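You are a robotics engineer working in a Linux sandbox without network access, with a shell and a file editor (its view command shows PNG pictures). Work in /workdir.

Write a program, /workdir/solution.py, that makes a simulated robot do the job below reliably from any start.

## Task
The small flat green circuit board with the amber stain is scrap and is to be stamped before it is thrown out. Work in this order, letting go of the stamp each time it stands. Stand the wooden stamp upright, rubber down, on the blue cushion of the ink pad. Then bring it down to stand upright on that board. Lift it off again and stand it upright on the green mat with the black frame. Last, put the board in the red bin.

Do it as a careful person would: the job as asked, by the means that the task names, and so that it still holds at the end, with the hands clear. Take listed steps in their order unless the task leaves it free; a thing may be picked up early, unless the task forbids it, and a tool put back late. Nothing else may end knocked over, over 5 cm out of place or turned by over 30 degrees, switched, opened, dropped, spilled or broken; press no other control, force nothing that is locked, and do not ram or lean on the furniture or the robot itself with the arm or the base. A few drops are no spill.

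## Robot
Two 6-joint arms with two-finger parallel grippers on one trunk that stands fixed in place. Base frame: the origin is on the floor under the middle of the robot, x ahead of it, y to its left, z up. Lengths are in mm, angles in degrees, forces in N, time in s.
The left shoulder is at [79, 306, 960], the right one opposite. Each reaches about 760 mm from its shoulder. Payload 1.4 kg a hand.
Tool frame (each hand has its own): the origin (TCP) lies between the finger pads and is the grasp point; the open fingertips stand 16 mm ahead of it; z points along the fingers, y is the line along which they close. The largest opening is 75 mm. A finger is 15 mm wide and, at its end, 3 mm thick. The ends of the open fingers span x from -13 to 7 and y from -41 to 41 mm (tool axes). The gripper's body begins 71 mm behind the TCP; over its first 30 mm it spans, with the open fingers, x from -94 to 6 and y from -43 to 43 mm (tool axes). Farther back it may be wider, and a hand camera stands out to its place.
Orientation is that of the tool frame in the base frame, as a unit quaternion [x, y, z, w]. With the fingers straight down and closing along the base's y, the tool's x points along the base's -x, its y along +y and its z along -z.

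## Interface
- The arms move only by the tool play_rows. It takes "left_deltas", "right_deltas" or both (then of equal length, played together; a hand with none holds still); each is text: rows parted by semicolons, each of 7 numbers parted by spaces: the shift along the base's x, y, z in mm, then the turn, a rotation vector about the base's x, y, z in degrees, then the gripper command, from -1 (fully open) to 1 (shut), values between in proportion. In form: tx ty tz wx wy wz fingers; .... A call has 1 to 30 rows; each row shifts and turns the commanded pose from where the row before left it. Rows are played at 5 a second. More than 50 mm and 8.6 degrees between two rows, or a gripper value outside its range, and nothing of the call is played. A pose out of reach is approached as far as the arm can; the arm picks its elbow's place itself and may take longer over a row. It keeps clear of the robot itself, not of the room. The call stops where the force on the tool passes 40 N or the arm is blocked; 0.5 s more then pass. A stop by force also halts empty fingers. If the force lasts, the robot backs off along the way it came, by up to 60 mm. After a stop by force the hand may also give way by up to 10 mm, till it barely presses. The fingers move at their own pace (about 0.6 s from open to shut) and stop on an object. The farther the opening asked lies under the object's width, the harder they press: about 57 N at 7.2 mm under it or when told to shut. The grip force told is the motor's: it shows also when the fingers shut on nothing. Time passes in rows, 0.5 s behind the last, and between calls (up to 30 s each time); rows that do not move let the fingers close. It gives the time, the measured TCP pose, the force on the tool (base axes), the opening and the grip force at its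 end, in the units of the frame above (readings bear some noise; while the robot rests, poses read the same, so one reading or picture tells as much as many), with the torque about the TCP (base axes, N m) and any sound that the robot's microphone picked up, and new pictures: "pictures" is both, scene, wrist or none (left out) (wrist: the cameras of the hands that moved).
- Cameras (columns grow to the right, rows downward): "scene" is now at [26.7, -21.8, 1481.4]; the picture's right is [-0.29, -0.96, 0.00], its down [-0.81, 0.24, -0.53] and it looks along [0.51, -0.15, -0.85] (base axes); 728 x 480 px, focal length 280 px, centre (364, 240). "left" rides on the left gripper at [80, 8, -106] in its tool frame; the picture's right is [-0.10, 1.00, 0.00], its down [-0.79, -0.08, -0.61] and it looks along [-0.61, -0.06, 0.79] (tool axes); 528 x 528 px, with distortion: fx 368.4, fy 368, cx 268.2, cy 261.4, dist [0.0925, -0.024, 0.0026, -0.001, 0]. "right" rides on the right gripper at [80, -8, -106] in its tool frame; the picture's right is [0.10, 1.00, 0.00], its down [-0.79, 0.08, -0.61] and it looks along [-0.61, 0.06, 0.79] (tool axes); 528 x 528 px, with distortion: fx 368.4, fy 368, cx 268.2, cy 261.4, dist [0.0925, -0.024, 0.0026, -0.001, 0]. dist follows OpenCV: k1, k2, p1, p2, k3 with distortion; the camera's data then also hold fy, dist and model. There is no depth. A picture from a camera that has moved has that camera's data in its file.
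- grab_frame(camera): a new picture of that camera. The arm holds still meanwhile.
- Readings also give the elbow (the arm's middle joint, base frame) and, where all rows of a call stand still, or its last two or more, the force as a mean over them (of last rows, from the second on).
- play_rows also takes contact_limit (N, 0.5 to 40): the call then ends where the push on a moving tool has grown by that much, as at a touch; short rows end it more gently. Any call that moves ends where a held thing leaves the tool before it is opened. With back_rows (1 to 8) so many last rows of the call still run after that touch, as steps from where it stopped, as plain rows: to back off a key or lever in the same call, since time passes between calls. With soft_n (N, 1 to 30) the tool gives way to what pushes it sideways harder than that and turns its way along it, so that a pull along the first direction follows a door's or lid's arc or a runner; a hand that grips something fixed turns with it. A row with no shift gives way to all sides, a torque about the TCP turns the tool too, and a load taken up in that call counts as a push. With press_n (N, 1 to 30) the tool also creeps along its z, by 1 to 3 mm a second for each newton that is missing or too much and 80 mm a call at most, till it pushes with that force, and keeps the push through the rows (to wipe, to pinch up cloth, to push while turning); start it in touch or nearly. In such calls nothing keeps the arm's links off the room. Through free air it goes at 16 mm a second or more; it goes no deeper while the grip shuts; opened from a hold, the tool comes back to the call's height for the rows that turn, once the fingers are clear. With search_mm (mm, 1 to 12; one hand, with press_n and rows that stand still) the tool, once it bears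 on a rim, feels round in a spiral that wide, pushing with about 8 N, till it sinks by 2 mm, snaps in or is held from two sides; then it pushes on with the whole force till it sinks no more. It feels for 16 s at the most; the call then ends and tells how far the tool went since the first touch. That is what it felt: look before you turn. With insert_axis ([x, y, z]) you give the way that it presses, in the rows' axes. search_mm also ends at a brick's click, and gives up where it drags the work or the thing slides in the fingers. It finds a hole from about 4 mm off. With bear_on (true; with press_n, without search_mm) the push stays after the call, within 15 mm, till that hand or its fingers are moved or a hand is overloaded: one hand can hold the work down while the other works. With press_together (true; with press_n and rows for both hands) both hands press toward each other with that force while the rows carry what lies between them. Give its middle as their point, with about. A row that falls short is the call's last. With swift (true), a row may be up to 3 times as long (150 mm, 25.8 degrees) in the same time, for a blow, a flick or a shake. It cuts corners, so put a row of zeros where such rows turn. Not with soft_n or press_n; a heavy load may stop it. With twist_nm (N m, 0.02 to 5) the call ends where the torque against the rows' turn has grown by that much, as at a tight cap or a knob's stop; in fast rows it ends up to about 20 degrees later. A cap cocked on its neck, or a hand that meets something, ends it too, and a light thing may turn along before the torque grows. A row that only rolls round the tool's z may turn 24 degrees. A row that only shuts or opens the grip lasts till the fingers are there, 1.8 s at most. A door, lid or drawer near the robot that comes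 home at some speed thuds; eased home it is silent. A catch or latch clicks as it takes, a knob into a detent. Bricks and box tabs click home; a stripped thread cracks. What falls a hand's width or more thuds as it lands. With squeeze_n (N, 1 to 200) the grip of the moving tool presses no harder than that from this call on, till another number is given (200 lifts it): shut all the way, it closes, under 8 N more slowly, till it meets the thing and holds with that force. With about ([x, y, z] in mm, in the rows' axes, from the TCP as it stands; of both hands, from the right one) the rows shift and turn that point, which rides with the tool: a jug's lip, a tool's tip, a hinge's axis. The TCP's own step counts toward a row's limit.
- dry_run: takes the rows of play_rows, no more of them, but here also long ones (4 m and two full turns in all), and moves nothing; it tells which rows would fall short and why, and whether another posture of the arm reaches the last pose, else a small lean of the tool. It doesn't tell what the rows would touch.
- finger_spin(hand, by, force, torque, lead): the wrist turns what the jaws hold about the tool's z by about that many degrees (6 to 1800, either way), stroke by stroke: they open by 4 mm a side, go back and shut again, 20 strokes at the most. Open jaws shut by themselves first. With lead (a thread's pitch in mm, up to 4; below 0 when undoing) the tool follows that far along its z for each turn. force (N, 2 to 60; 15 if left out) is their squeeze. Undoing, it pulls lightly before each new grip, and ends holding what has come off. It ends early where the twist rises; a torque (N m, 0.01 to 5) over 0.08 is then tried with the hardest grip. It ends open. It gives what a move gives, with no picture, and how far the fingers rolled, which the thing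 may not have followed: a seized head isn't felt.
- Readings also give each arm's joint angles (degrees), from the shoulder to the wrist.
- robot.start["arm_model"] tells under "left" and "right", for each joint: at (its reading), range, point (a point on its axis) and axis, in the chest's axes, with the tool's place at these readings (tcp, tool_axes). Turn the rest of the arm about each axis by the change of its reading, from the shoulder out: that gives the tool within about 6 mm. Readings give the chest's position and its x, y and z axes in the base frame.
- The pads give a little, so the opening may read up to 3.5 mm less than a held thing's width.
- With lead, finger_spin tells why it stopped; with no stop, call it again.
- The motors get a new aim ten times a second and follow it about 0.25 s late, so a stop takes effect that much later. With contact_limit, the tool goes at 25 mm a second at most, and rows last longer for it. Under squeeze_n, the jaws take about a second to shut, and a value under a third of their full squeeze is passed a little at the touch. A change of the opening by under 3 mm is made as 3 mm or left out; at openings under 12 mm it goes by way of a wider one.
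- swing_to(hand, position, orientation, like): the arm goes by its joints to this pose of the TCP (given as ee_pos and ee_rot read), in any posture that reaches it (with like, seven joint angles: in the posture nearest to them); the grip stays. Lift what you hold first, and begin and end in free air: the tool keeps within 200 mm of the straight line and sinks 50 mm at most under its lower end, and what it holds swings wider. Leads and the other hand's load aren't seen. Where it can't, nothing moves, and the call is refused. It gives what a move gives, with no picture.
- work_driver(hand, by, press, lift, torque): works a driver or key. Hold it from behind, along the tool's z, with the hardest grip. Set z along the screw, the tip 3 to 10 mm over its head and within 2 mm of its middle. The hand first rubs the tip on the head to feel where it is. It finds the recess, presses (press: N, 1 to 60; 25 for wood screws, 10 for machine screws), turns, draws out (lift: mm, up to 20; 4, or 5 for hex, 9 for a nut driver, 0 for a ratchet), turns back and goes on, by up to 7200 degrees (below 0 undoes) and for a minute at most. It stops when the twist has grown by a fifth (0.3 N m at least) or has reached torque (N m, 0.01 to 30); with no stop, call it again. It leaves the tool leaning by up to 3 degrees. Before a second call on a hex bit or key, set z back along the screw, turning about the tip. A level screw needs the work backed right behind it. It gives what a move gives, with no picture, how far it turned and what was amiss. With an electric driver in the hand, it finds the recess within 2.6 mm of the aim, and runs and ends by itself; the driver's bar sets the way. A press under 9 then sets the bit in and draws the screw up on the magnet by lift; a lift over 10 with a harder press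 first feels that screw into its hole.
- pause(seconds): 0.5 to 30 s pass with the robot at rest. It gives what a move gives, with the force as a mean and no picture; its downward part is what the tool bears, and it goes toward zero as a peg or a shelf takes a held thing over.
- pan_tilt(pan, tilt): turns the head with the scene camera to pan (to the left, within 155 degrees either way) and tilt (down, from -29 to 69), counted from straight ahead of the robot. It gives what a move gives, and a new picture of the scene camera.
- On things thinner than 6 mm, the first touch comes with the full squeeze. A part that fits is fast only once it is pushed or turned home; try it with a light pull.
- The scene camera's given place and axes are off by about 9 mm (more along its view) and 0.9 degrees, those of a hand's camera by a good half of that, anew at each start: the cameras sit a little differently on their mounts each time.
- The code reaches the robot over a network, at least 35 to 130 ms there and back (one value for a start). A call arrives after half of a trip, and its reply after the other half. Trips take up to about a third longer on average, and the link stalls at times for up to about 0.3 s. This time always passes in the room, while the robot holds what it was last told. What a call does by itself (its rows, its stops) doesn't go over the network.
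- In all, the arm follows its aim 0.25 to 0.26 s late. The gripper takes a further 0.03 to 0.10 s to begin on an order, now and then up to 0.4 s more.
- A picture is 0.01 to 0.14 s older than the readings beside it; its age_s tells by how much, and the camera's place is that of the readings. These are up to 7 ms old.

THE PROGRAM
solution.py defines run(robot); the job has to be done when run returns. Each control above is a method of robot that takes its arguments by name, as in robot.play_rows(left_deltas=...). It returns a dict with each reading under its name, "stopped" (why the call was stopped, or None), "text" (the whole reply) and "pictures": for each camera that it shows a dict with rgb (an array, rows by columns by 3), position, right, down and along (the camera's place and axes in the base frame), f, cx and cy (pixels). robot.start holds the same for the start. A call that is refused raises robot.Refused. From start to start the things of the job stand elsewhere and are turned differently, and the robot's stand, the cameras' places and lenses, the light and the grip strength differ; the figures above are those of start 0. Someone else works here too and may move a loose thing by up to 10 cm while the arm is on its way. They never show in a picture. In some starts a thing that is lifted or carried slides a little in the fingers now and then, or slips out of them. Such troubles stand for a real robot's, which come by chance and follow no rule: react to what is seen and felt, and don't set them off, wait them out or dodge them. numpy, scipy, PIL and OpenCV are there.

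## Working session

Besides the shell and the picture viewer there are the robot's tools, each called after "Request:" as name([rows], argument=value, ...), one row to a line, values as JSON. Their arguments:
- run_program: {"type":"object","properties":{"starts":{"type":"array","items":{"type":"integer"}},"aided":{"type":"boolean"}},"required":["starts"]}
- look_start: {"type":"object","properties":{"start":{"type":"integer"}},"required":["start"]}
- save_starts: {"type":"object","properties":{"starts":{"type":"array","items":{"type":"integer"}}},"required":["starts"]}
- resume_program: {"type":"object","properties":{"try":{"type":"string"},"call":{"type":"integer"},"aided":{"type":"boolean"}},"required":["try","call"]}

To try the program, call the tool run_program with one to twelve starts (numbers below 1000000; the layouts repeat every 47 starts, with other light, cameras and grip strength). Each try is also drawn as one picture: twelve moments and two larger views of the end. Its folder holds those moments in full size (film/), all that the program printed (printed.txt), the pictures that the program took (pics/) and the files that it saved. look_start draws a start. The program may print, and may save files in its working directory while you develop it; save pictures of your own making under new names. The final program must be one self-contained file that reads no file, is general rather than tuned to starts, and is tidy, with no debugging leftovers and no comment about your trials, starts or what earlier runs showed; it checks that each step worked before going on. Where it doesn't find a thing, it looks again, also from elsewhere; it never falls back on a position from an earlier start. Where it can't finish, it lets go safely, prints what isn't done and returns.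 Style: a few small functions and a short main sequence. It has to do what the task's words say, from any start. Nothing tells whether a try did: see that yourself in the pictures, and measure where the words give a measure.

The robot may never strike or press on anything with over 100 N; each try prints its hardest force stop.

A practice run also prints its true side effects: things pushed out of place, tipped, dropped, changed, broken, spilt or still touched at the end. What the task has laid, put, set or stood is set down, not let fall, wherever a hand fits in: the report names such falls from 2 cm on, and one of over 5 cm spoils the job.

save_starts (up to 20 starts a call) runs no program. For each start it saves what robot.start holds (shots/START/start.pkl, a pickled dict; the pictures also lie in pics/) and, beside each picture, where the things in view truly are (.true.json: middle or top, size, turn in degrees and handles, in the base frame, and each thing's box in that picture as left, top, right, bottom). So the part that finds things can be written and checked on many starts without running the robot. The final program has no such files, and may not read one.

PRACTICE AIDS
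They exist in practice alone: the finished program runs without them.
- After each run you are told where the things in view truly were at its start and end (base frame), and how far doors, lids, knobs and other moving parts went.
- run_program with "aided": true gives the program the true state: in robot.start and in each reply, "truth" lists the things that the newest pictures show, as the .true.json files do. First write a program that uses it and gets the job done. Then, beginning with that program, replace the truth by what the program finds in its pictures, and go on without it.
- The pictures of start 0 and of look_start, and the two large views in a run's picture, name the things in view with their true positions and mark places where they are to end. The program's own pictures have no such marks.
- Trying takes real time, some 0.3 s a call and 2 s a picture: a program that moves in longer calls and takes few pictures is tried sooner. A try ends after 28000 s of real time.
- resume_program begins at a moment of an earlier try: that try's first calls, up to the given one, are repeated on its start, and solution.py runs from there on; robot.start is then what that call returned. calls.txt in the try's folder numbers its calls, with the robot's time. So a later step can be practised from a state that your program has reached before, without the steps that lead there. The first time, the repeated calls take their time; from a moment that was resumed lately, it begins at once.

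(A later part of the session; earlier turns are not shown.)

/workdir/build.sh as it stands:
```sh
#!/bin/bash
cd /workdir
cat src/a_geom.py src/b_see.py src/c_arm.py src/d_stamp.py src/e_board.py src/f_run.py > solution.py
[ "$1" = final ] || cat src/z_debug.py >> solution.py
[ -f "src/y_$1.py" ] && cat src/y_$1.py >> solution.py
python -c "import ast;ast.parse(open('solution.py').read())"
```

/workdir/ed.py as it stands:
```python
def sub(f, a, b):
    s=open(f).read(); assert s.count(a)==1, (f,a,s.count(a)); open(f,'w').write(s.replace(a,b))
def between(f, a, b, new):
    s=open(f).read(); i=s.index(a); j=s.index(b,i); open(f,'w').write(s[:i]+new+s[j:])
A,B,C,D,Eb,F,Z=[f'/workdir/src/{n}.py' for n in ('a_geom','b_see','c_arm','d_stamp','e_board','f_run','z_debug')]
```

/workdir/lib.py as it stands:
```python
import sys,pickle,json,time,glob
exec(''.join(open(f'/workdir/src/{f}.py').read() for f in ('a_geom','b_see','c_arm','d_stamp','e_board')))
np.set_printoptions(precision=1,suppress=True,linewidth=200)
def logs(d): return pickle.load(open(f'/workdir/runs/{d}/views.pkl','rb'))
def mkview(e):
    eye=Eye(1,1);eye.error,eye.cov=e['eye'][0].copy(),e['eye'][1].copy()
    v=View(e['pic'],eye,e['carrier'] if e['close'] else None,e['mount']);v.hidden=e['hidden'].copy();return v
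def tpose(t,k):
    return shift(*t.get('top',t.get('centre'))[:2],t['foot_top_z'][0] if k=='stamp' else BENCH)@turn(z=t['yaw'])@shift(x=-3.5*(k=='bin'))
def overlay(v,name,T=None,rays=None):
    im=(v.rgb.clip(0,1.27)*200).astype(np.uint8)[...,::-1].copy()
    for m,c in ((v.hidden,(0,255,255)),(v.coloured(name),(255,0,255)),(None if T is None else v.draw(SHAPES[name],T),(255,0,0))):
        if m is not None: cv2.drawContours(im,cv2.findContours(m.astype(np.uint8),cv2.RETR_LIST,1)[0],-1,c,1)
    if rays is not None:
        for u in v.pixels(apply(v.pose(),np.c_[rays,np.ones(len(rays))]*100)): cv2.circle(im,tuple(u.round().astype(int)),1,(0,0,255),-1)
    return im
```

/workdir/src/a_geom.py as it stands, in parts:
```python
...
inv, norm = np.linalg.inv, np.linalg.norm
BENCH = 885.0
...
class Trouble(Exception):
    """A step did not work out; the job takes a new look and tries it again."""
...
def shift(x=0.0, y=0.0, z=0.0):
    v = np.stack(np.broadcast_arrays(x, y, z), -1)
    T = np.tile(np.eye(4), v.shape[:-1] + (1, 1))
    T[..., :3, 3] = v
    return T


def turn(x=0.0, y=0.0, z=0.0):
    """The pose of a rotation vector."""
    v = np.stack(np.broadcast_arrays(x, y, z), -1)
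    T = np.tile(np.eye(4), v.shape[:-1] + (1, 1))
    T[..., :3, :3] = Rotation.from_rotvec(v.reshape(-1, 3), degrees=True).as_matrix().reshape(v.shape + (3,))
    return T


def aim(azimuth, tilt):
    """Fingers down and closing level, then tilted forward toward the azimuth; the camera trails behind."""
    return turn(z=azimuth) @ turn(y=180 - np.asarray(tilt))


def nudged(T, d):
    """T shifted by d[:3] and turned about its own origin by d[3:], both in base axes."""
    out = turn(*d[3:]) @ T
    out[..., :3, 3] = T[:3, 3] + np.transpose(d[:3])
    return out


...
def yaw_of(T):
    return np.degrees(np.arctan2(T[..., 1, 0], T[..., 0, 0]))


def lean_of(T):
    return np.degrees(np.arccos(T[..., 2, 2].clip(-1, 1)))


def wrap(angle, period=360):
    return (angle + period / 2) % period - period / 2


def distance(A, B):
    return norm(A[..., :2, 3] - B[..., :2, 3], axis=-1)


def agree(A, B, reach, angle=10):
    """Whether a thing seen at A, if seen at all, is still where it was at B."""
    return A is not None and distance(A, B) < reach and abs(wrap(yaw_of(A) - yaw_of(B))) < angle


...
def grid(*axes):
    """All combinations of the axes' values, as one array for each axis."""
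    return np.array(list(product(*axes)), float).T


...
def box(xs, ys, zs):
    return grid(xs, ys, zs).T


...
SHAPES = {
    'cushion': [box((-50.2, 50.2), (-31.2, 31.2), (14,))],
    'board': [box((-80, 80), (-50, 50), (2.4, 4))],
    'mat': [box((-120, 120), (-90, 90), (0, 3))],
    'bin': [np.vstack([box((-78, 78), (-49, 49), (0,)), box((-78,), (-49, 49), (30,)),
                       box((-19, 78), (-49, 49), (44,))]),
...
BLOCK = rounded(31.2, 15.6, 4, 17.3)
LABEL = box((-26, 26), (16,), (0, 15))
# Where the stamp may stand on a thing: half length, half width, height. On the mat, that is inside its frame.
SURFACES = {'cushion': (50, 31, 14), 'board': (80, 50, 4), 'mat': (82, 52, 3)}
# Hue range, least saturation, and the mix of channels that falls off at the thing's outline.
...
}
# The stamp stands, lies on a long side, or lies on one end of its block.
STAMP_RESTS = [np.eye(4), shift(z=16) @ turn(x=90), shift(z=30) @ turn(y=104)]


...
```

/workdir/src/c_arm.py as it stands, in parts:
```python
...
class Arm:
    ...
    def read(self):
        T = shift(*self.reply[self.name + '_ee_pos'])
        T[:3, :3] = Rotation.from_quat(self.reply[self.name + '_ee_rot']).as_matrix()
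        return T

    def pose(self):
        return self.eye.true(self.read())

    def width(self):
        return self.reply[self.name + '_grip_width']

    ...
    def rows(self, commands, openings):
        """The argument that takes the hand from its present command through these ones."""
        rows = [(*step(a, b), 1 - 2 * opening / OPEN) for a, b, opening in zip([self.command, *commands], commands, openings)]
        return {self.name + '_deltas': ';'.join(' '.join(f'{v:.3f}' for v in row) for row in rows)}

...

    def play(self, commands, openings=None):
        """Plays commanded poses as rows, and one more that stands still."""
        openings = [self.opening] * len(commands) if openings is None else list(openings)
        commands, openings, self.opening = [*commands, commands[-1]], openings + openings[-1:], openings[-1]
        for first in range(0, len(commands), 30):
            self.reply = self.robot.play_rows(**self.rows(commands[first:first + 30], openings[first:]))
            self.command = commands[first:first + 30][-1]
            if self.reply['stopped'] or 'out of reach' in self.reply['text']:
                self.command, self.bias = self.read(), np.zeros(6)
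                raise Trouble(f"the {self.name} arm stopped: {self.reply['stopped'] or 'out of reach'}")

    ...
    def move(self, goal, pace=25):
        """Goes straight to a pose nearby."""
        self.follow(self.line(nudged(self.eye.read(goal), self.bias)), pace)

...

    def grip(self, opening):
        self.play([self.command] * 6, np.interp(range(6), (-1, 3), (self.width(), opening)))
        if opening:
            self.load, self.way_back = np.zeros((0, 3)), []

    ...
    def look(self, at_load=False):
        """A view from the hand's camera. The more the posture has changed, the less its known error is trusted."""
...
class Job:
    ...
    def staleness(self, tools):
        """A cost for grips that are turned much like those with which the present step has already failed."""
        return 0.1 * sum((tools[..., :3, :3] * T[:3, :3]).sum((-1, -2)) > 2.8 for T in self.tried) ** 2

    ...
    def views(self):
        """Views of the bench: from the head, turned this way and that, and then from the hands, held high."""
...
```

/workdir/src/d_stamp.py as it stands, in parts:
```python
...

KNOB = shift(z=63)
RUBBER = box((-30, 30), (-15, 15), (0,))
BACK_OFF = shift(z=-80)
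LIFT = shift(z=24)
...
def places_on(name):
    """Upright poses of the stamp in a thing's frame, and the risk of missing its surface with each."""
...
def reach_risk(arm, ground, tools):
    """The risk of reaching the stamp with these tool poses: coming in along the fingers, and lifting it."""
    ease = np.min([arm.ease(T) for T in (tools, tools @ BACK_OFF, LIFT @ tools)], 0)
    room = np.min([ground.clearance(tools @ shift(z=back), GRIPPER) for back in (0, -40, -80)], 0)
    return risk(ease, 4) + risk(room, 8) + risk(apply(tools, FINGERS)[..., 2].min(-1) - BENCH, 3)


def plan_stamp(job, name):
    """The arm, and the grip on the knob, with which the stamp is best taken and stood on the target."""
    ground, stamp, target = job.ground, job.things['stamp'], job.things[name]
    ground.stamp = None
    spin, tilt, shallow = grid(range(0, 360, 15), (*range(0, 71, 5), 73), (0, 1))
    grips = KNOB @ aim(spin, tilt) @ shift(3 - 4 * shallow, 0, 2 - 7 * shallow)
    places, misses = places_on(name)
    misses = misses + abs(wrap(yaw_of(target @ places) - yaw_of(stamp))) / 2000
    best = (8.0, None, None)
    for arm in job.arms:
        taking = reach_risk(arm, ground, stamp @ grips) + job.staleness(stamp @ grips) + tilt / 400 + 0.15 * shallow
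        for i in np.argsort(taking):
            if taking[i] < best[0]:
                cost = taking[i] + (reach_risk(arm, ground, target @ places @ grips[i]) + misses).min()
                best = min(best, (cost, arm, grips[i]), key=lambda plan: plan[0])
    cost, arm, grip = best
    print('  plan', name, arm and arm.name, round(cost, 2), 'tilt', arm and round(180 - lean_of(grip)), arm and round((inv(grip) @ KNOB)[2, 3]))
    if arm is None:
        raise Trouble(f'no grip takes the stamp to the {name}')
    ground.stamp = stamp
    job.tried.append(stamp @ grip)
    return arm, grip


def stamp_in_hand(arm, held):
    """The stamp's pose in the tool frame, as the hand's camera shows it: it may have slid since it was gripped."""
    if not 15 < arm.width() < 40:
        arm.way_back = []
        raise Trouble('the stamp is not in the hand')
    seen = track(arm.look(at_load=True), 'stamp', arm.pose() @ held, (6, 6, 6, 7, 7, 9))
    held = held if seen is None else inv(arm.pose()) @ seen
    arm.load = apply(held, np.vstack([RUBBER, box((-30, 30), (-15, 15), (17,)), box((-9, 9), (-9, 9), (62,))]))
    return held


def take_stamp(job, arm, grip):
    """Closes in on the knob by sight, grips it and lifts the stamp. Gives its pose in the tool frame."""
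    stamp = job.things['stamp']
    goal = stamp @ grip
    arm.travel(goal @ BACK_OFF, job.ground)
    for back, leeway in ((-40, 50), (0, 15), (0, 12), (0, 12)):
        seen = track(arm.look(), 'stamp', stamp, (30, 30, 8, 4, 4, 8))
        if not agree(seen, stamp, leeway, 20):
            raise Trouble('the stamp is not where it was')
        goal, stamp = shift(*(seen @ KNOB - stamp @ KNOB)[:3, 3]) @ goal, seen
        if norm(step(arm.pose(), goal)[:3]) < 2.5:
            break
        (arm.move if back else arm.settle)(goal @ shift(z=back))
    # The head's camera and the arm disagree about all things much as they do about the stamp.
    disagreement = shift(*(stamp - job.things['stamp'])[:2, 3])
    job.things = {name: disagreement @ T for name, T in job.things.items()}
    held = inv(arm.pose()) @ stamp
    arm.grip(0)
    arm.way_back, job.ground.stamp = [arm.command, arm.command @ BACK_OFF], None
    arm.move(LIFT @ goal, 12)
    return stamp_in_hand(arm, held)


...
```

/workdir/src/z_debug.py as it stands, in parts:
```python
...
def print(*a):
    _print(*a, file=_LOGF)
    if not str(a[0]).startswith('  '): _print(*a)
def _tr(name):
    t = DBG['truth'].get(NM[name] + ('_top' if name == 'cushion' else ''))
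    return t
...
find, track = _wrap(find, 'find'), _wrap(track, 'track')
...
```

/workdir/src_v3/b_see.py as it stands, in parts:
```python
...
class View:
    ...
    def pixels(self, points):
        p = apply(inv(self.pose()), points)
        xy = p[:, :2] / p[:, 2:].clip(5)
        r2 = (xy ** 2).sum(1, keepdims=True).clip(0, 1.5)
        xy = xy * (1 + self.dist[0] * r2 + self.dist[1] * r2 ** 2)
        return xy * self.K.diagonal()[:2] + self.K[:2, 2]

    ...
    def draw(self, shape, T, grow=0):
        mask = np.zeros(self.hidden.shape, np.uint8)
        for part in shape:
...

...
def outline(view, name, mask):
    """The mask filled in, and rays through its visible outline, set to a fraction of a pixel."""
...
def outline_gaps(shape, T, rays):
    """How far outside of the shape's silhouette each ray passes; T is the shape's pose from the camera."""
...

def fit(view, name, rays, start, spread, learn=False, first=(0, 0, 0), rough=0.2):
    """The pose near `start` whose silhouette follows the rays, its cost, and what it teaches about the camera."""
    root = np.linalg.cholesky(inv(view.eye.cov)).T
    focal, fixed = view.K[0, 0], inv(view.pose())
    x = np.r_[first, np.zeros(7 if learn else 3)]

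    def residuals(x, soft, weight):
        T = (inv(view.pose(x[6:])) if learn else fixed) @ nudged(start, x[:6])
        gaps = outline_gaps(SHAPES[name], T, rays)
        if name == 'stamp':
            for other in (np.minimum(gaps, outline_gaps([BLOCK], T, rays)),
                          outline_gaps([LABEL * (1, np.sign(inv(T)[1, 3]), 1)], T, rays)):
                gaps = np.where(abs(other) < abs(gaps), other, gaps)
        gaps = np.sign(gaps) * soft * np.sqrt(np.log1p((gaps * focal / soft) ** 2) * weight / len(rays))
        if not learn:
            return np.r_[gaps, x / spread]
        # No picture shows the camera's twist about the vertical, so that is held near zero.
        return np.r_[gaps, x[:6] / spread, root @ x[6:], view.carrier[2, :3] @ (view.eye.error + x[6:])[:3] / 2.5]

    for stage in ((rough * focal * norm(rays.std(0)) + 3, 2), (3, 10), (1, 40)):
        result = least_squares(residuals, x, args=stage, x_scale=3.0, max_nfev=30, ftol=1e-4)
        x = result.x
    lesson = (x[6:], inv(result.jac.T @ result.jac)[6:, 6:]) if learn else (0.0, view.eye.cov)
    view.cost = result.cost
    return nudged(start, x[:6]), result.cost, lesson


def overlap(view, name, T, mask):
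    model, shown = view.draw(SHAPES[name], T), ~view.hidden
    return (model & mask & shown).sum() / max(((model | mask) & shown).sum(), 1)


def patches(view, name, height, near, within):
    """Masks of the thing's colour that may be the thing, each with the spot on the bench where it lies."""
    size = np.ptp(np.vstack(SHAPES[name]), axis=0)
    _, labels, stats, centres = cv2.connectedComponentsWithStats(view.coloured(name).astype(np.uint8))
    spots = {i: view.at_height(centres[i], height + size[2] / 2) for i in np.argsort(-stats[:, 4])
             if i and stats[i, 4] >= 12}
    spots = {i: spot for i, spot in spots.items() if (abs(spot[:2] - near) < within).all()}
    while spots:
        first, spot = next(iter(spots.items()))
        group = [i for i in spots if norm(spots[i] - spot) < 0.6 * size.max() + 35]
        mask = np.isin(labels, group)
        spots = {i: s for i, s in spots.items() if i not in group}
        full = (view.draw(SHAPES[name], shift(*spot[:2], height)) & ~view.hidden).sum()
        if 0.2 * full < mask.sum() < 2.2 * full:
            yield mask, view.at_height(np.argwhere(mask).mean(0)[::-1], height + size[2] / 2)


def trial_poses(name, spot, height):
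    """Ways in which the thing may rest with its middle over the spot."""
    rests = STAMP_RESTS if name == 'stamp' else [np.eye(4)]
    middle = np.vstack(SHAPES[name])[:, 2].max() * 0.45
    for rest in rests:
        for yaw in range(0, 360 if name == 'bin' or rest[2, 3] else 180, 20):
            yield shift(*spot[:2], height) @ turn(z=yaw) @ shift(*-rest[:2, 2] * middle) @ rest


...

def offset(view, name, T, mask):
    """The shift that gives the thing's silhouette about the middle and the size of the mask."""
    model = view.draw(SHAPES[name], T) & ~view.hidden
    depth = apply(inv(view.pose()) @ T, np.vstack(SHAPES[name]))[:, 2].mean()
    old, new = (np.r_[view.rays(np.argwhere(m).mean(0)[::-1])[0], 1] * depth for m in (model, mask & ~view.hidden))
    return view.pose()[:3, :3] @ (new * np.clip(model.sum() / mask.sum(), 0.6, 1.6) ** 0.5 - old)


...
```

```bash
cd /workdir && for s in 38 39 40 41 42 43; do echo == $s; sed -n '/not in the hand/,$p' runs/027_start$s/log.txt | grep -v '^   >' | grep -E "stamp|plan|Setback" | cut -c1-150 | head -14; done
```

```text
== 38
Setback: the stamp is not in the hand.
  39 find stamp head ov 0.81 [522.1 259.2 881.9] yaw 116 lean 1.5 err [ -7.  -12.7] 1 true z 885.0 tilt 0 
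  39 track stamp head ov 0.81 [522.7 259.4 881.4] yaw 116 lean 2.0 err [ -6.7 -12.6] 1 true z 885.0 tilt 0 
  plan cushion left 0.24 tilt 25 -2
  42 track stamp hand ov 0.89 [535.  271.4 880.7] yaw 115 lean 1.4 err [ 6.3 -1.2] -0 true z 885.0 tilt 0 
  44 track stamp hand ov 0.89 [534.4 273.2 881.1] yaw 115 lean 1.4 err [5.8 0.5] -0 true z 885.0 tilt 0 
  47 track stamp hand ov 0.88 [533.3 270.8 881.5] yaw 115 lean 1.6 err [ 4.6 -1.9] -0 true z 885.0 tilt 0 
  52 track stamp hand ov 0.88 [533.  270.2 882.2] yaw 114 lean 1.5 err [ 4.2 -2.4] -1 true z 885.0 tilt 0 
  58 track stamp hand ov 0.87 [532.2 270.8 905.2] yaw 114 lean 2.2 err [ 2.9 -1.9] -1 true z 907.0 tilt 0 
  67 track stamp hand ov 0.88 [445.8 113.3 919.3] yaw 99 lean 0.3 err [ 0.6 -5.8] 0 true z 916.0 tilt 1 
  78 find stamp head ov 0.77 [452.7 109.2 884.6] yaw 100 lean 0.9 err [ 3.4 -8.3] 1 true z 899.0 tilt 0 
  78 track stamp head ov 0.74 [443.3 106.5 898.1] yaw 101 lean 1.9 err [ -6.9 -11.1] 2 true z 899.0 tilt 0 
== 39
Setback: the stamp is not in the hand.
  39 find stamp head ov 0.68 [449.  376.9 915.6] yaw -60 lean 106.2 err [1.5 1.4] 60 true z 884.0 tilt 89 
  39 track stamp head ov 0.68 [449.9 378.3 915.7] yaw -56 lean 107.6 err [2.4 2.5] 64 true z 884.0 tilt 89 
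  plan cushion None 8.0 tilt None None
Setback: no grip takes the stamp to the cushion.
  42 find stamp head ov 0.67 [448.9 376.4 915.4] yaw -60 lean 105.8 err [1.4 1.1] 60 true z 884.0 tilt 89 
  42 track stamp head ov 0.68 [449.5 377.2 915.5] yaw -55 lean 106.7 err [2.  1.7] 65 true z 884.0 tilt 89 
  plan cushion None 8.0 tilt None None
Setback: no grip takes the stamp to the cushion.
  45 find stamp head ov 0.68 [449.1 376.7 915.5] yaw -60 lean 105.9 err [1.4 1.2] 60 true z 884.0 tilt 89 
  45 track stamp head ov 0.68 [449.9 378.  915.6] yaw -55 lean 107.1 err [2.3 2.2] 65 true z 884.0 tilt 89 
  plan cushion None 8.0 tilt None None
Setback: no grip takes the stamp to the cushion.
  48 find stamp head ov 0.68 [448.9 376.7 915.4] yaw -60 lean 106.0 err [1.4 1.3] 60 true z 884.0 tilt 89 
== 40
Setback: the stamp is not in the hand.
  43 find stamp head ov 0.82 [396.2 421.  902.3] yaw -103 lean 90.0 err [  2.2 -11.1] -1 true z 884.0 tilt 89 
  43 track stamp head ov 0.82 [396.1 420.9 902.5] yaw -103 lean 90.1 err [  2.1 -11.2] -1 true z 884.0 tilt 89 
  plan cushion left 3.2 tilt 40 5
  47 track stamp hand ov 0.84 [390.4 444.2 913.5] yaw -104 lean 95.4 err [-3.2 12.7] -2 true z 884.0 tilt 89 
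  49 track stamp hand ov 0.84 [388.6 442.5 910.8] yaw -104 lean 94.9 err [-5.  11.1] -2 true z 884.0 tilt 89 
  54 track stamp hand ov 0.88 [385.1 440.8 918.6] yaw -104 lean 95.4 err [-8.6  9.4] -2 true z 884.0 tilt 89 
  59 track stamp hand ov 0.88 [385.1 442.4 921.2] yaw -103 lean 96.3 err [-8.6 10.7] -1 true z 884.0 tilt 89 
  64 track stamp hand ov 0.71 [371.  450.8 943.8] yaw -98 lean 80.5 err [-20.2  14.8] 4 true z 884.0 tilt 70 
  79 track stamp hand ov 0.71 [376.3 239.4 923.7] yaw 99 lean 3.4 err [-23.  -12.7] -9 true z 899.0 tilt 7 
  88 find stamp head ov 0.68 [436.6 245.2 883.5] yaw 102 lean 6.2 err [ -7.5 -22.6] 1 true z 888.0 tilt 86 
  88 track stamp head ov 0.74 [433.6 251.3 883.2] yaw 99 lean 12.6 err [ -8.2 -20.1] -2 true z 888.0 tilt 86 
Setback: the stamp does not stand upright on the cushion.
  91 find stamp head ov 0.67 [436.6 244.8 883.5] yaw 102 lean 5.9 err [ -7.6 -22.7] 1 true z 888.0 tilt 86 
== 41
Setback: the stamp is not in the hand.
  39 find stamp head ov 0.51  
  40 find stamp head ov 0.52  
  41 find stamp head ov 0.54  
  42 find stamp head ov 0.50  
  43 find stamp head ov 0.49  
  46 find stamp hand ov 0.40  
  49 find stamp hand ov 0.00  
  54 find stamp hand ov 0.13  
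  57 find stamp hand ov 0.00  
Setback: not seen: stamp.
  62 find stamp head ov 0.50  
  63 find stamp head ov 0.50  
  64 find stamp head ov 0.53  
== 42
Setback: the stamp is not in the hand.
  41 find stamp head ov 0.88 [491.4 364.3 882.8] yaw 38 lean 0.9 err [ 7.5 -2.3] -0 true z 885.0 tilt 0 
  41 track stamp head ov 0.89 [491.4 364.4 882.8] yaw 38 lean 0.9 err [ 7.6 -2.2] -0 true z 885.0 tilt 0 
  plan cushion left 0.29 tilt 40 -2
  44 track stamp hand ov 0.84 [490.7 365.4 881.6] yaw 36 lean 1.5 err [ 6.  -1.4] -2 true z 885.0 tilt 0 
  46 track stamp hand ov 0.84 [490.4 366.3 881.7] yaw 36 lean 1.6 err [ 5.7 -0.5] -2 true z 885.0 tilt 0 
  49 track stamp hand ov 0.82 [490.3 366.4 882. ] yaw 36 lean 1.6 err [ 5.5 -0.3] -2 true z 885.0 tilt 0 
  52 track stamp hand ov 0.81 [484.  366.6 897.3] yaw 37 lean 1.7 err [ 2.6 -0.4] -1 true z 898.0 tilt 1 
  61 track stamp hand ov 0.84 [440.7 217.7 919.7] yaw 80 lean 0.3 err [0.7 1.9] -0 true z 917.0 tilt 0 
  72 find stamp head ov 0.83 [458.7 217.6 885.4] yaw 81 lean 1.1 err [13.9  0.9] 0 true z 899.0 tilt 0 
  72 track stamp head ov 0.80 [448.8 211.6 899.2] yaw 81 lean 1.1 err [ 3.4 -5.1] 0 true z 899.0 tilt 0 
== 43
Setback: the stamp is not in the hand.
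  42 find stamp head ov 0.50  
  43 find stamp head ov 0.48  
  44 find stamp head ov 0.55  
  45 find stamp head ov 0.46  
  46 find stamp head ov 0.51  
  49 find stamp hand ov 0.00  
  52 find stamp hand ov 0.40  
  57 find stamp hand ov 0.00  
  60 find stamp hand ov 0.00  
Setback: not seen: stamp.
  65 find stamp head ov 0.46  
  66 find stamp head ov 0.35  
  67 find stamp head ov 0.21  
```

```bash
cd /workdir && cat > t_lie.py <<'E'
from lib import *
import os
ims=[]
for d in sorted(os.listdir('runs')):
    if not d.startswith(tuple(sys.argv[1:])) or not os.path.exists(f'runs/{d}/views.pkl'): continue
    k=0
    for e in logs(d):
        t=e['truth']['stamp']
        if e['name']=='stamp' and e['kind']=='find' and t and t['tilt']>30 and not e['close'] and k<1:
            k+=1; v=mkview(e); u=v.pixels([t['centre']])[0].astype(int)
            T=find(v,'stamp')
            raw=(v.rgb.clip(0,1.27)*200).astype(np.uint8)[...,::-1]
            c=lambda im:cv2.resize(im[u[1]-32:u[1]+32,u[0]-32:u[0]+32],None,fx=5,fy=5,interpolation=cv2.INTER_NEAREST)
            ims.append(np.vstack([c(raw),c(overlay(v,'stamp',T))])); print(d,e['n'],t,getattr(v,'last',0))
cv2.imwrite('v/a.png',np.hstack(ims))
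E
python3 t_lie.py 027
```

```text
027_start39 39 {'name': 'rubber stamp', 'centre': [433.0, 410.0, 901.0], 'size': [62.0, 32.0, 78.0], 'yaw': 60.0, 'tilt': 89, 'foot_top_z': [884.0, 917.0], 'handles': [[414.0, 420.0, 901.0]]} 0.6750448833034112
027_start40 43 {'name': 'rubber stamp', 'centre': [356.0, 441.0, 901.0], 'size': [62.0, 32.0, 78.0], 'yaw': -102.0, 'tilt': 89, 'foot_top_z': [884.0, 917.0], 'handles': [[334.0, 446.0, 901.0]]} 0.8185538881309686
027_start41 39 {'name': 'rubber stamp', 'centre': [460.0, 311.0, 901.0], 'size': [62.0, 32.0, 78.0], 'yaw': -69.0, 'tilt': 89, 'foot_top_z': [884.0, 917.0], 'handles': [[480.0, 319.0, 901.0]]} 0.5053272450532724
027_start43 42 {'name': 'rubber stamp', 'centre': [464.0, 158.0, 901.0], 'size': [62.0, 32.0, 78.0], 'yaw': -98.0, 'tilt': 89, 'foot_top_z': [884.0, 917.0], 'handles': [[485.0, 154.0, 901.0]]} 0.5011037527593819
```

View /workdir/v/a.png

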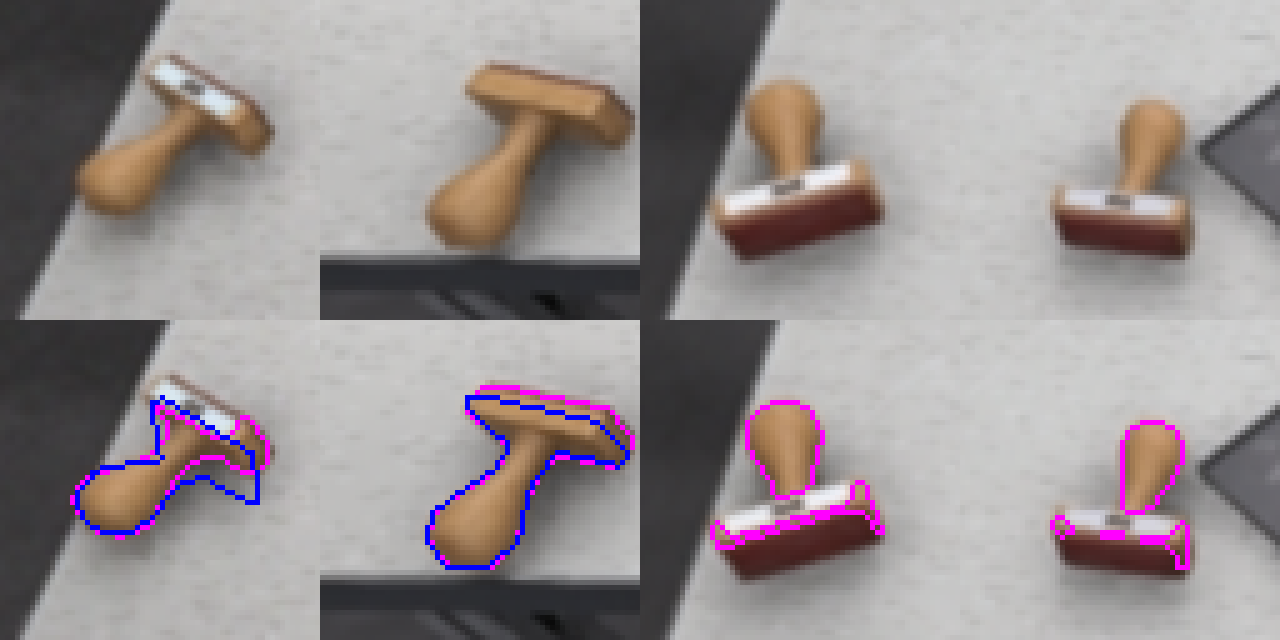

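```bash
cd /workdir && cp -r src src_v4 && python3 - <<'E'
from ed import *
sub(A,"""LABEL = box((-26, 26), (16,), (0, 15))
""","""LABEL = box((-26, 26), (16,), (0, 15))
RUBBER = box((-30, 30), (-15, 15), (0,))
""")
sub(D,"RUBBER = box((-30, 30), (-15, 15), (0,))\n","")
sub(A,"""# The stamp stands, lies on a long side, or lies on one end of its block.
STAMP_RESTS = [np.eye(4), shift(z=16) @ turn(x=90), shift(z=30) @ turn(y=104)]
""","""TOPPLED = shift(z=16) @ turn(x=90)
""")
sub(B,'''def fit(view''','''def bare_faces(T):
    """The stamp's long side that a camera sees, and its rubber if that shows too; T is its pose from the camera."""
    _, y, z, _ = inv(T)[:, 3]
    return [LABEL * (1, np.sign(y), 1), RUBBER][:1 + (z < 0)]


def fit(view''')
sub(B,'''            for other in (np.minimum(gaps, outline_gaps([BLOCK], T, rays)),
                          outline_gaps([LABEL * (1, np.sign(inv(T)[1, 3]), 1)], T, rays)):
''','''            for other in (np.minimum(gaps, outline_gaps([BLOCK], T, rays)),
                          *(outline_gaps([face], T, rays) for face in bare_faces(T))):
''')
between(B,"def overlap(","def patches(",'''def overlap(view, name, T, mask):
    """How well the thing's silhouette and the mask agree. The stamp's label may be any colour; its rubber is dark."""
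    model, shown = view.draw(SHAPES[name], T), ~view.hidden
    if name == 'stamp':
        label, *rubber = (view.draw([face], T) for face in bare_faces(inv(view.pose()) @ T))
        mask = mask | label & model & (view.hsv[..., 2] > 0.5)
        for face in rubber:
            model, mask = model | face, mask & ~face | face & (view.hsv[..., 2] < 0.5)
    return (model & mask & shown).sum() / max(((model | mask) & shown).sum(), 1)


''')
between(B,"def trial_poses(","def offset(",'''def trial_poses(view, name, mask, spot, height):
    """The likeliest ways in which the thing may rest with its middle over the spot."""
    middle = np.vstack(SHAPES[name])[:, 2].max() * 0.45
    for rest in (np.eye(4), TOPPLED)[:1 + (name == 'stamp')]:
        yaws = np.arange(0, 360 if name == 'bin' or rest is TOPPLED else 180, 20)
        poses = shift(*spot[:2], height) @ turn(z=yaws) @ shift(*-rest[:2, 2] * middle) @ rest
        yield from sorted(poses, key=lambda T: -overlap(view, name, T, mask))[:len(poses) // 4]


def find(view, name, guess=None, height=BENCH):
    """The pose of a thing at rest, anywhere on the bench or near the guess; None where it isn't seen."""
    near, within = ((595, 0), (305, 720)) if guess is None else (guess[:2, 3], 220)
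    spread = np.array([60, 60, 5, 3, 3, 60] if name == 'stamp' else [60, 60, 0.5, 0.2, 0.2, 60])
    found = []
    for mask, spot in patches(view, name, height, near, within):
        mask, rays = outline(view, name, mask)
        if rays is None:
            continue
        starts = [*trial_poses(view, name, mask, spot, height), *[guess] * (guess is not None)]
        fits = [fit(view, name, rays, start, spread, view.close and name != 'stamp') for start in starts]
        view.fits = [(lean_of(f[0]), f[1], overlap(view, name, f[0], mask), f[0]) for f in fits]
        view.all = getattr(view, 'all', []) + view.fits
        T, view.cost, lesson = min(fits, key=lambda f: f[1] + (0 if guess is None else distance(f[0], guess) / 15))
        found.append((overlap(view, name, view.pose() @ inv(view.pose(lesson[0])) @ T, mask), T, lesson))
    score, T, lesson = max(found, key=lambda f: f[0], default=(0, None, None))
    view.last = score
    if score < (0.75 if view.close and name != 'stamp' else 0.55):
        return None
    view.eye.error, view.eye.cov = view.eye.error + lesson[0], lesson[1]
    if guess is not None and name in SURFACES and (T[:3, 0] @ guess[:3, 0]) < 0:
        T = T @ turn(z=180)
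    return T


''')
E
cat > t_lie2.py <<'E'
from lib import *
import os
from multiprocessing import Pool
def true_pose(t):
    if t['tilt']<30: return shift(*t['centre'][:2],t['foot_top_z'][0])@turn(z=t['yaw'])
    c,h=np.array(t['centre']),np.array(t['handles'][0]); a=np.degrees(np.arctan2(*(h-c)[1::-1]))
    return shift(*c[:2],c[2]-16)@turn(z=a+90)@shift(y=39)@TOPPLED
def one(d):
    out=[];seen=set()
    for e in logs(d):
        t=e['truth']['stamp']
        if e['name']=='stamp' and e['kind']=='find' and t and not e['close']:
            key=(tuple(np.round(np.array(t['centre'])/5)),tuple(np.round(e['carrier'][:3,2],1)))
            if key in seen: continue
            seen.add(key); v=mkview(e); v.all=[]; find(v,'stamp'); tp=true_pose(t)
            out.append((d,e['n'],t['tilt'],t['foot_top_z'][0],[(l,c,o,distance(T@KNOB,tp@KNOB),np.degrees(np.arccos(np.clip(T[:3,2]@tp[:3,2],-1,1)))) for l,c,o,T in v.all]))
    return out
if __name__=='__main__':
    ds=[d for d in sorted(os.listdir('runs')) if d.startswith(tuple(sys.argv[1:])) and os.path.exists(f'runs/{d}/views.pkl')]
    R=sum(Pool(2).map(one,ds),[]); pickle.dump(R,open('lie.pkl','wb'))
    for d,n,tilt,z,F in R:
        F=np.array(F).reshape(-1,5); near=F[F[:,3]<70]; far=F[F[:,3]>=70]
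        good=near[near[:,4]<25]; bad=near[near[:,4]>=25]
        f=lambda A:'   -    ' if not len(A) else '%4.1f/%.2f'%tuple(A[A[:,1].argmin(),1:3])+'(%.2f)'%A[:,2].max()
        if tilt>30 or not len(good) or (len(bad) and (bad[:,1].min()<good[:,1].min()+3 or bad[:,2].max()>good[:,2].max()-.05)) or (len(far) and far[:,2].max()>.5): print(d[2:],n,'tilt',tilt,z,'good',f(good),'bad',f(bad),'far',f(far))
    print(len(R))
E
time python3 t_lie2.py 027 025 023 020
```

```text
0_start27 5 tilt 0 885.0 good  3.4/0.93(0.93) bad 13.0/0.52(0.71) far 16.3/0.66(0.66)
0_start27 51 tilt 0 899.0 good  2.3/0.80(0.80) bad 10.4/0.52(0.63) far 15.4/0.66(0.66)
0_start27 80 tilt 0 890.0 good  5.1/0.77(0.77) bad 11.8/0.48(0.61) far 16.0/0.63(0.63)
0_start27 113 tilt 0 888.0 good  3.0/0.78(0.78) bad  8.6/0.45(0.58) far 15.8/0.66(0.66)
0_start28 105 tilt 0 888.0 good  2.2/0.75(0.75) bad  4.8/0.55(0.55) far 29.4/0.41(0.53)
0_start31 5 tilt 0 885.0 good  2.8/0.93(0.93) bad  9.6/0.50(0.68) far 20.0/0.57(0.57)
0_start31 110 tilt 0 888.0 good  3.0/0.72(0.72) bad  5.2/0.53(0.54) far 18.5/0.43(0.43)
3_start31 5 tilt 0 885.0 good  2.9/0.93(0.93) bad 10.4/0.51(0.68) far 20.4/0.57(0.57)
3_start31 58 tilt 0 899.0 good  4.3/0.75(0.75) bad 10.4/0.54(0.63) far 20.5/0.59(0.59)
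3_start31 133 tilt 0 888.0 good  3.0/0.71(0.71) bad  3.8/0.55(0.55) far 14.6/0.26(0.45)
3_start32 82 tilt 0 890.0 good  4.6/0.80(0.80) bad  7.5/0.57(0.58) far 29.8/0.31(0.31)
3_start36 128 tilt 0 888.0 good  4.0/0.73(0.73) bad  6.3/0.57(0.57) far 20.5/0.29(0.29)
5_start33 5 tilt 0 885.0 good  1.0/0.87(0.87) bad 13.8/0.53(0.71) far 19.3/0.60(0.61)
5_start34 122 tilt 0 888.0 good  3.5/0.58(0.58) bad 10.0/0.58(0.58) far    -    
5_start36 136 tilt 0 888.0 good  3.0/0.72(0.72) bad  5.3/0.57(0.57) far 21.3/0.27(0.27)
5_start6 128 tilt 0 888.0 good  3.1/0.78(0.78) bad  3.5/0.45(0.54) far 22.0/0.32(0.45)
7_start39 39 tilt 89 884.0 good  3.3/0.84(0.84) bad 21.1/0.43(0.43) far    -    
7_start40 43 tilt 89 884.0 good  1.9/0.82(0.82) bad 25.1/0.41(0.49) far 26.4/0.26(0.40)
7_start40 88 tilt 86 888.0 good  1.5/0.88(0.88) bad 22.7/0.51(0.69) far 23.6/0.50(0.50)
7_start41 39 tilt 89 884.0 good  3.1/0.81(0.81) bad 18.8/0.40(0.51) far 18.4/0.20(0.28)
7_start41 40 tilt 89 884.0 good  2.7/0.81(0.81) bad 13.8/0.40(0.52) far    -    
7_start41 41 tilt 89 884.0 good  3.0/0.81(0.81) bad 18.9/0.43(0.54) far    -    
7_start41 42 tilt 89 884.0 good  2.8/0.82(0.82) bad 18.2/0.42(0.51) far  6.9/0.08(0.26)
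7_start41 43 tilt 89 884.0 good 13.7/0.68(0.68) bad 19.7/0.40(0.50) far 17.3/0.35(0.35)
7_start43 42 tilt 89 884.0 good  5.4/0.78(0.78) bad 25.1/0.40(0.40) far    -    
7_start43 43 tilt 89 884.0 good  3.6/0.77(0.77) bad 16.8/0.39(0.39) far    -    
7_start43 44 tilt 89 884.0 good 14.2/0.58(0.59) bad 25.6/0.41(0.41) far    -    
7_start43 45 tilt 89 884.0 good  4.9/0.79(0.79) bad 26.1/0.38(0.38) far    -    
7_start43 46 tilt 89 884.0 good 14.2/0.67(0.68) bad 18.7/0.29(0.51) far 13.2/0.18(0.25)
135
real	1m28.926s
user	2m37.779s
sys	0m2.746s
```

```bash
cd /workdir && python3 - <<'E'
from ed import *
between(B,"        view.fits = [","    view.eye.error, view.eye.cov = view",'''        T, _, lesson = min(fits, key=lambda f: f[1] + lean_of(f[0]) / 18
                           + (0 if guess is None else distance(f[0], guess) / 15))
        score = overlap(view, name, view.pose() @ inv(view.pose(lesson[0])) @ T, mask)
        found.append((score - 0.13 * (lean_of(T) > 45), T, lesson))  # other things pass more easily for a toppled stamp
    score, T, lesson = max(found, key=lambda f: f[0], default=(0, None, None))
    view.last = score
    if score < (0.75 if view.close and name != 'stamp' else 0.55):
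        return None
''')
E
cat > t_lie3.py <<'E'
from lib import *
import os
from multiprocessing import Pool
from t_lie2 import true_pose
def one(d):
    out=[];seen=set()
    for e in logs(d):
        t=e['truth']['stamp']
        if e['name']=='stamp' and e['kind']=='find' and t:
            key=(tuple(np.round(np.array(t['centre'])/5)),tuple(np.round(e['carrier'][:3,2],1)))
            if key in seen: continue
            seen.add(key); v=mkview(e); T=find(v,'stamp',*e['args']); tp=true_pose(t)
            r=None if T is None else (distance(T@KNOB,tp@KNOB).round(),np.degrees(np.arccos(np.clip(T[:3,2]@tp[:3,2],-1,1))).round())
            if T is None or r[0]>45 or r[1]>10 or t['tilt']>30 or v.last<.65: print(d[2:],e['n'],'hand'*e['close'],t['tilt'],round(v.last,2),r)
            out.append(1)
    return len(out)
if __name__=='__main__':
    ds=[d for d in sorted(os.listdir('runs')) if d.startswith(tuple(sys.argv[1:])) and os.path.exists(f'runs/{d}/views.pkl')]
    print(sum(Pool(2).map(one,ds)))
E
time python3 t_lie3.py 027 025 023 020 019 | sed 's/np.float64//g'
```

```text
7_start39 39  89 0.71 ((12.0), (3.0))
7_start40 43  89 0.69 ((11.0), (0.0))
7_start40 88  86 0.75 ((10.0), (2.0))
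7_start41 39  89 0.68 ((11.0), (1.0))
7_start41 40  89 0.68 ((11.0), (1.0))
7_start41 41  89 0.68 ((10.0), (1.0))
7_start41 42  89 0.69 ((12.0), (1.0))
7_start41 43  89 0.55 None
7_start41 46 hand 89 0.38 None
7_start43 42  89 0.65 ((5.0), (3.0))
7_start43 43  89 0.64 ((9.0), (3.0))
7_start43 44  89 0.45 None
7_start43 45  89 0.66 ((3.0), (4.0))
7_start43 46  89 0.54 None
7_start43 49 hand 89 0 None
5_start34 122  0 0.58 ((25.0), (1.0))
177
real	1m49.378s
user	3m19.109s
sys	0m3.362s
```

```bash
cd /workdir && python3 - <<'E'
import cv2,glob,numpy as np
fs=glob.glob('runs/027_start41/dbg/046_stamp*')+glob.glob('runs/027_start43/dbg/052_stamp*')+glob.glob('runs/027_start40/dbg/054_stamp*')
cv2.imwrite('/tmp/a.png',np.hstack([cv2.imread(f) for f in fs]))
E
sed -n '/plan cushion left 3.2/,/upright/p' runs/027_start40/log.txt | cut -c1-170 | head -40
```

```text
  plan cushion left 3.2 tilt 40 5
   > 45 follow travel take_stamp [268.7 453.8 957.7] lag [-2.1  2.9 -1.4  0.1  0.6  0.1] F [-2.3  3.4  0.5] w 75.0
   > 46 follow travel take_stamp [268.7 453.8 957.6] lag [-2.1  2.9 -1.5  0.1  0.6  0.1] F [-1.6  4.  -0.4] w 75.0
  47 track stamp hand ov 0.84 [390.4 444.2 913.5] yaw -104 lean 95.4 err [-3.2 12.7] -2 true z 884.0 tilt 89 
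   > 48 follow move take_stamp [294.2 467.  939.7] lag [-1.2 -0.8  1.1 -0.2 -0.3 -0.1] F [-1.4 -1.7  1.1] w 75.0
  49 track stamp hand ov 0.84 [388.6 442.5 910.8] yaw -104 lean 94.9 err [-5.  11.1] -2 true z 884.0 tilt 89 
   > 50 follow move settle [323.8 458.9 914.9] lag [ 0.3 -0.1  4.1  1.5 -1.  -1.4] F [-2.2  0.9  1.5] w 75.0
   > 51 follow move settle [323.6 458.9 912.6] lag [ 0.4 -0.2  5.5  2.8 -1.9 -2.5] F [-3.4  2.9  3.3] w 75.0
   > 52 follow move settle [323.7 459.4 912.7] lag [ 0.7  0.1  7.3  3.9 -2.6 -3.5] F [-3.3 -2.2  1.2] w 75.0
   > 53 follow move settle [323.7 459.4 912.7] lag [ 0.9  0.5  9.   5.  -3.3 -4.5] F [-3.3 -1.9  2.2] w 75.0
  54 track stamp hand ov 0.88 [385.1 440.8 918.6] yaw -104 lean 95.4 err [-8.6  9.4] -2 true z 884.0 tilt 89 
   > 55 follow move settle [319.9 458.1 913.6] lag [ 0.8  1.3  4.4  4.4 -3.  -4.8] F [-0.4  2.1 -1.8] w 75.0
   > 56 follow move settle [318.2 454.8 914.6] lag [-0.9 -1.3  1.4  3.5 -2.3 -4.8] F [ 0.   0.3 -1.5] w 75.0
   > 57 follow move settle [317.7 454.6 915.7] lag [-3.  -3.7 -0.6  2.9 -1.4 -4.6] F [-0.9  0.5 -2.8] w 75.0
   > 58 follow move settle [319.3 457.4 917.3] lag [-3.4 -3.3 -1.1  3.2 -1.2 -4.7] F [ 0.1  1.5 -1.4] w 75.0
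  59 track stamp hand ov 0.88 [385.1 442.4 921.2] yaw -103 lean 96.3 err [-8.6 10.7] -1 true z 884.0 tilt 89 
   > 60 follow move settle [319.  458.3 917.5] lag [-3.7 -3.6 -2.6  3.3 -1.2 -4.6] F [-2.  -0.3 -3.1] w 75.0
   > 61 follow move settle [319.3 458.9 918.7] lag [-4.2 -3.2 -3.4  3.6 -1.  -4.4] F [-0.8  0.8 -1.9] w 75.0
   > 62 grip take_stamp stand_stamp [319.3 459.1 919.6] lag [-4.2 -3.  -2.5  3.6 -1.  -4.4] F [-2.3  2.  -0.8] w 29.7
   > 63 follow move take_stamp [318.9 458.3 942.5] lag [-4.6 -3.8 -3.6  3.5 -0.9 -4.4] F [-1.9  1.  -2.8] w 29.9
  64 track stamp hand ov 0.71 [371.  450.8 943.8] yaw -98 lean 80.5 err [-20.2  14.8] 4 true z 884.0 tilt 70 
  place [0. 0.] 0 spare 16.0 ease 24.8
   > 66 follow travel approach [324.8 254.  999.3] lag [ -5.4  53.5 -13.9 -21.7   1.7  25.8] F [-3.2  1.6 -3.7] w 29.7
   > 67 follow travel approach [ 326.3  203.  1012. ] lag [-3.9  2.5 -1.2  0.7  1.1 -1.3] F [-2.   1.7 -3.8] w 29.7
  68 find cushion hand ov 0.97 [370.9 231.4 885. ] yaw 99 lean 0.0 err [ 0.9 -6.6] -2 true z 0 tilt None [-1.8  3.6  1.6 -2.4]
  place [0. 0.] 0 spare 16.0 ease 30.0
   > 70 follow travel approach [ 380.7  158.  1012.6] lag [-2.9  3.9  0.   0.5  1.5 -1.8] F [-3.5  3.1 -3.7] w 29.7
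  71 find cushion hand ov 0.97 [370.7 232.4 885. ] yaw 99 lean 0.0 err [ 0.7 -5.6] -2 true z 0 tilt None [-2.5  1.9  1.9 -2.1]
   > 73 follow travel approach [382.6 236.2 985.9] lag [-0.8  1.  -1.3  1.2  1.8 -1.4] F [ 2.  -2.1  0.7] w 29.7
  74 track cushion hand ov 0.99 [372.1 238.4 885.8] yaw 100 lean 0.1 err [2.1 0.4] -1 true z 0 tilt None [-2.5  1.9  1.9 -2.1]
   > 75 follow move settle [386.8 241.4 979.6] lag [ 1.9  0.1  6.5  1.   0.1 -1.7] F [ 2.2 -2.2  4.5] w 29.7
   > 76 follow move settle [386.4 242.2 978.9] lag [ 3.3  1.  11.7  1.  -0.6 -2. ] F [ 1.4 -2.2  5.4] w 29.7
   > 77 follow move settle [385.7 242.  978.4] lag [ 4.   1.7 16.4  0.9 -1.5 -2.1] F [ 1.  -1.7  8.9] w 29.7
   > 78 follow move settle [385.8 241.9 977.9] lag [ 4.8  2.2 20.7  0.8 -2.4 -2.1] F [-2.1  0.7  7.4] w 29.7
  79 track stamp hand ov 0.71 [376.3 239.4 923.7] yaw 99 lean 3.4 err [-23.  -12.7] -9 true z 899.0 tilt 7 
   > 80 follow move touch_down [387.9 241.5 976.6] lag [ 7.9  2.5 33.2  1.  -4.7 -2. ] F [-5.   1.1 13. ] w 29.7
   > 81 follow move touch_down [391.5 245.3 973.2] lag [11.5  6.3 37.8  2.1 -5.6 -1.3] F [-3.9  1.5 14.9] w 29.4
   > 82 follow move touch_down [392.8 246.9 972. ] lag [12.8  7.9 40.6  2.4 -5.8 -1.1] F [-3.8 -0.2 15.4] w 29.4
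  goal [372.1 238.4 899.8] touched at 18.63405224978942
   > 83 follow relax set_stamp [393.8 248.8 975.2] lag [ 1.   1.9  3.2  0.6 -0.  -0.8] F [-0.4 -0.4 -0.8] w 29.4
```

View /tmp/a.png

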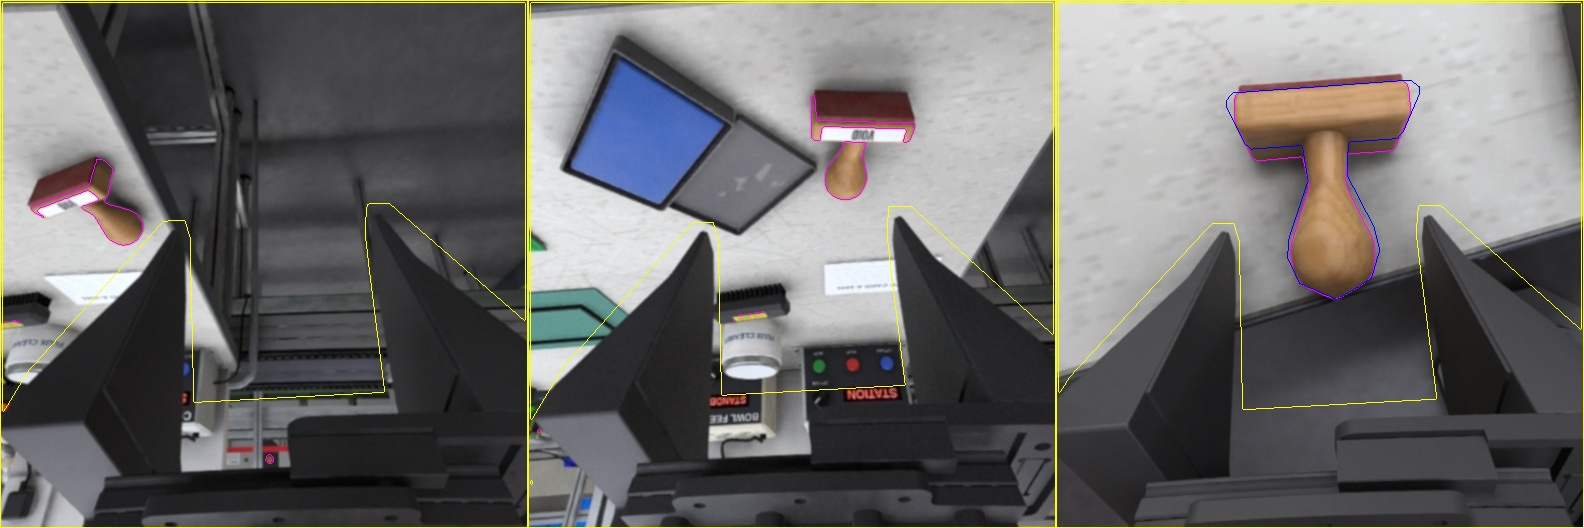

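```bash
cd /workdir && python3 - <<'E'
from ed import *
sub(C,'''    def play(self, commands, openings=None):''','''    def play(self, commands, openings=None, **options):''')
sub(C,"self.rows(commands[first:first + 30], openings[first:]))","self.rows(commands[first:first + 30], openings[first:]), **options)")
between(C,"    def grip(self, opening):","        if opening:",'''    def grip(self, opening, squeeze=200):
        self.play([self.command] * 6, np.interp(range(6), (-1, 3), (self.width(), opening)), squeeze_n=squeeze)
''')
between(D,"def plan_stamp(","def stamp_in_hand(",'''def hanging(stamp):
    """The stamp's pose once it has been lifted by the knob and has swung upright, if it isn't."""
    return stamp if lean_of(stamp) < 45 else shift(*(stamp @ KNOB)[:3, 3]) @ turn(z=yaw_of(stamp)) @ inv(KNOB)


def plan_stamp(job, name):
    """The arm, and the grip on the knob, with which the stamp is best taken and stood on the target."""
    ground, stamp, target = job.ground, hanging(job.things['stamp']), job.things[name]
    ground.stamp = None
    spins = range(0, 360, 15) if lean_of(job.things['stamp']) < 45 else (80, 90, 100, 260, 270, 280)
    spin, tilt, shallow = grid(spins, (*range(-20, 71, 5), 73), (0, 1))
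    grips = KNOB @ aim(spin, tilt) @ shift(3 - 4 * shallow, 0, 2 - 7 * shallow)
    places, misses = places_on(name)
    misses = misses + abs(wrap(yaw_of(target @ places) - yaw_of(stamp))) / 2000
    best = (8.0, None, None)
    for arm in job.arms:
        taking = (reach_risk(arm, ground, stamp @ grips) + job.staleness(stamp @ grips)
                  + tilt / 400 + 0.3 * (tilt < 0) + 0.15 * shallow)
        for i in np.argsort(taking):
            if taking[i] < best[0]:
                cost = taking[i] + (reach_risk(arm, ground, target @ places @ grips[i]) + misses).min()
                best = min(best, (cost, arm, grips[i]), key=lambda plan: plan[0])
    cost, arm, grip = best
    print('  plan', name, arm and arm.name, round(cost, 2), 'tilt', arm and round(180 - lean_of(grip)), arm and round((inv(grip) @ KNOB)[2, 3]))
    if arm is None:
        raise Trouble(f'no grip takes the stamp to the {name}')
    ground.stamp = job.things['stamp']
    job.tried.append(stamp @ grip)
    return arm, grip


''')
sub(D,"    goal = stamp @ grip\n","    goal = hanging(stamp) @ grip\n")
between(D,"    held = inv(arm.pose()) @ stamp\n","    return stamp_in_hand",'''    held, job.ground.stamp = inv(arm.pose()) @ hanging(stamp), None
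    if lean_of(stamp) > 45:  # in a light pinch, a toppled stamp swings upright as its knob is drawn over its block
        arm.grip(0, SQ)
        arm.play([arm.command] * 6)
        goal = shift(*(stamp - hanging(stamp))[:2, 3] * 0.8, 47) @ goal
        arm.move(LIFT @ goal, 12)
        print('  swung', arm.width(), job.robot.pause(seconds=1)[arm.name + '_finger_force'], (arm.look(), _tr('stamp'))[1])
    arm.grip(0)
    arm.way_back = [nudged(arm.eye.read(goal), arm.bias), arm.eye.read(goal @ BACK_OFF)]
    arm.move(LIFT @ goal, 12)
''')
sub(D,"KNOB = shift(z=63)","SQ = 4\nKNOB = shift(z=63)")
E
./build.sh drop
```

```text
(no output)
```

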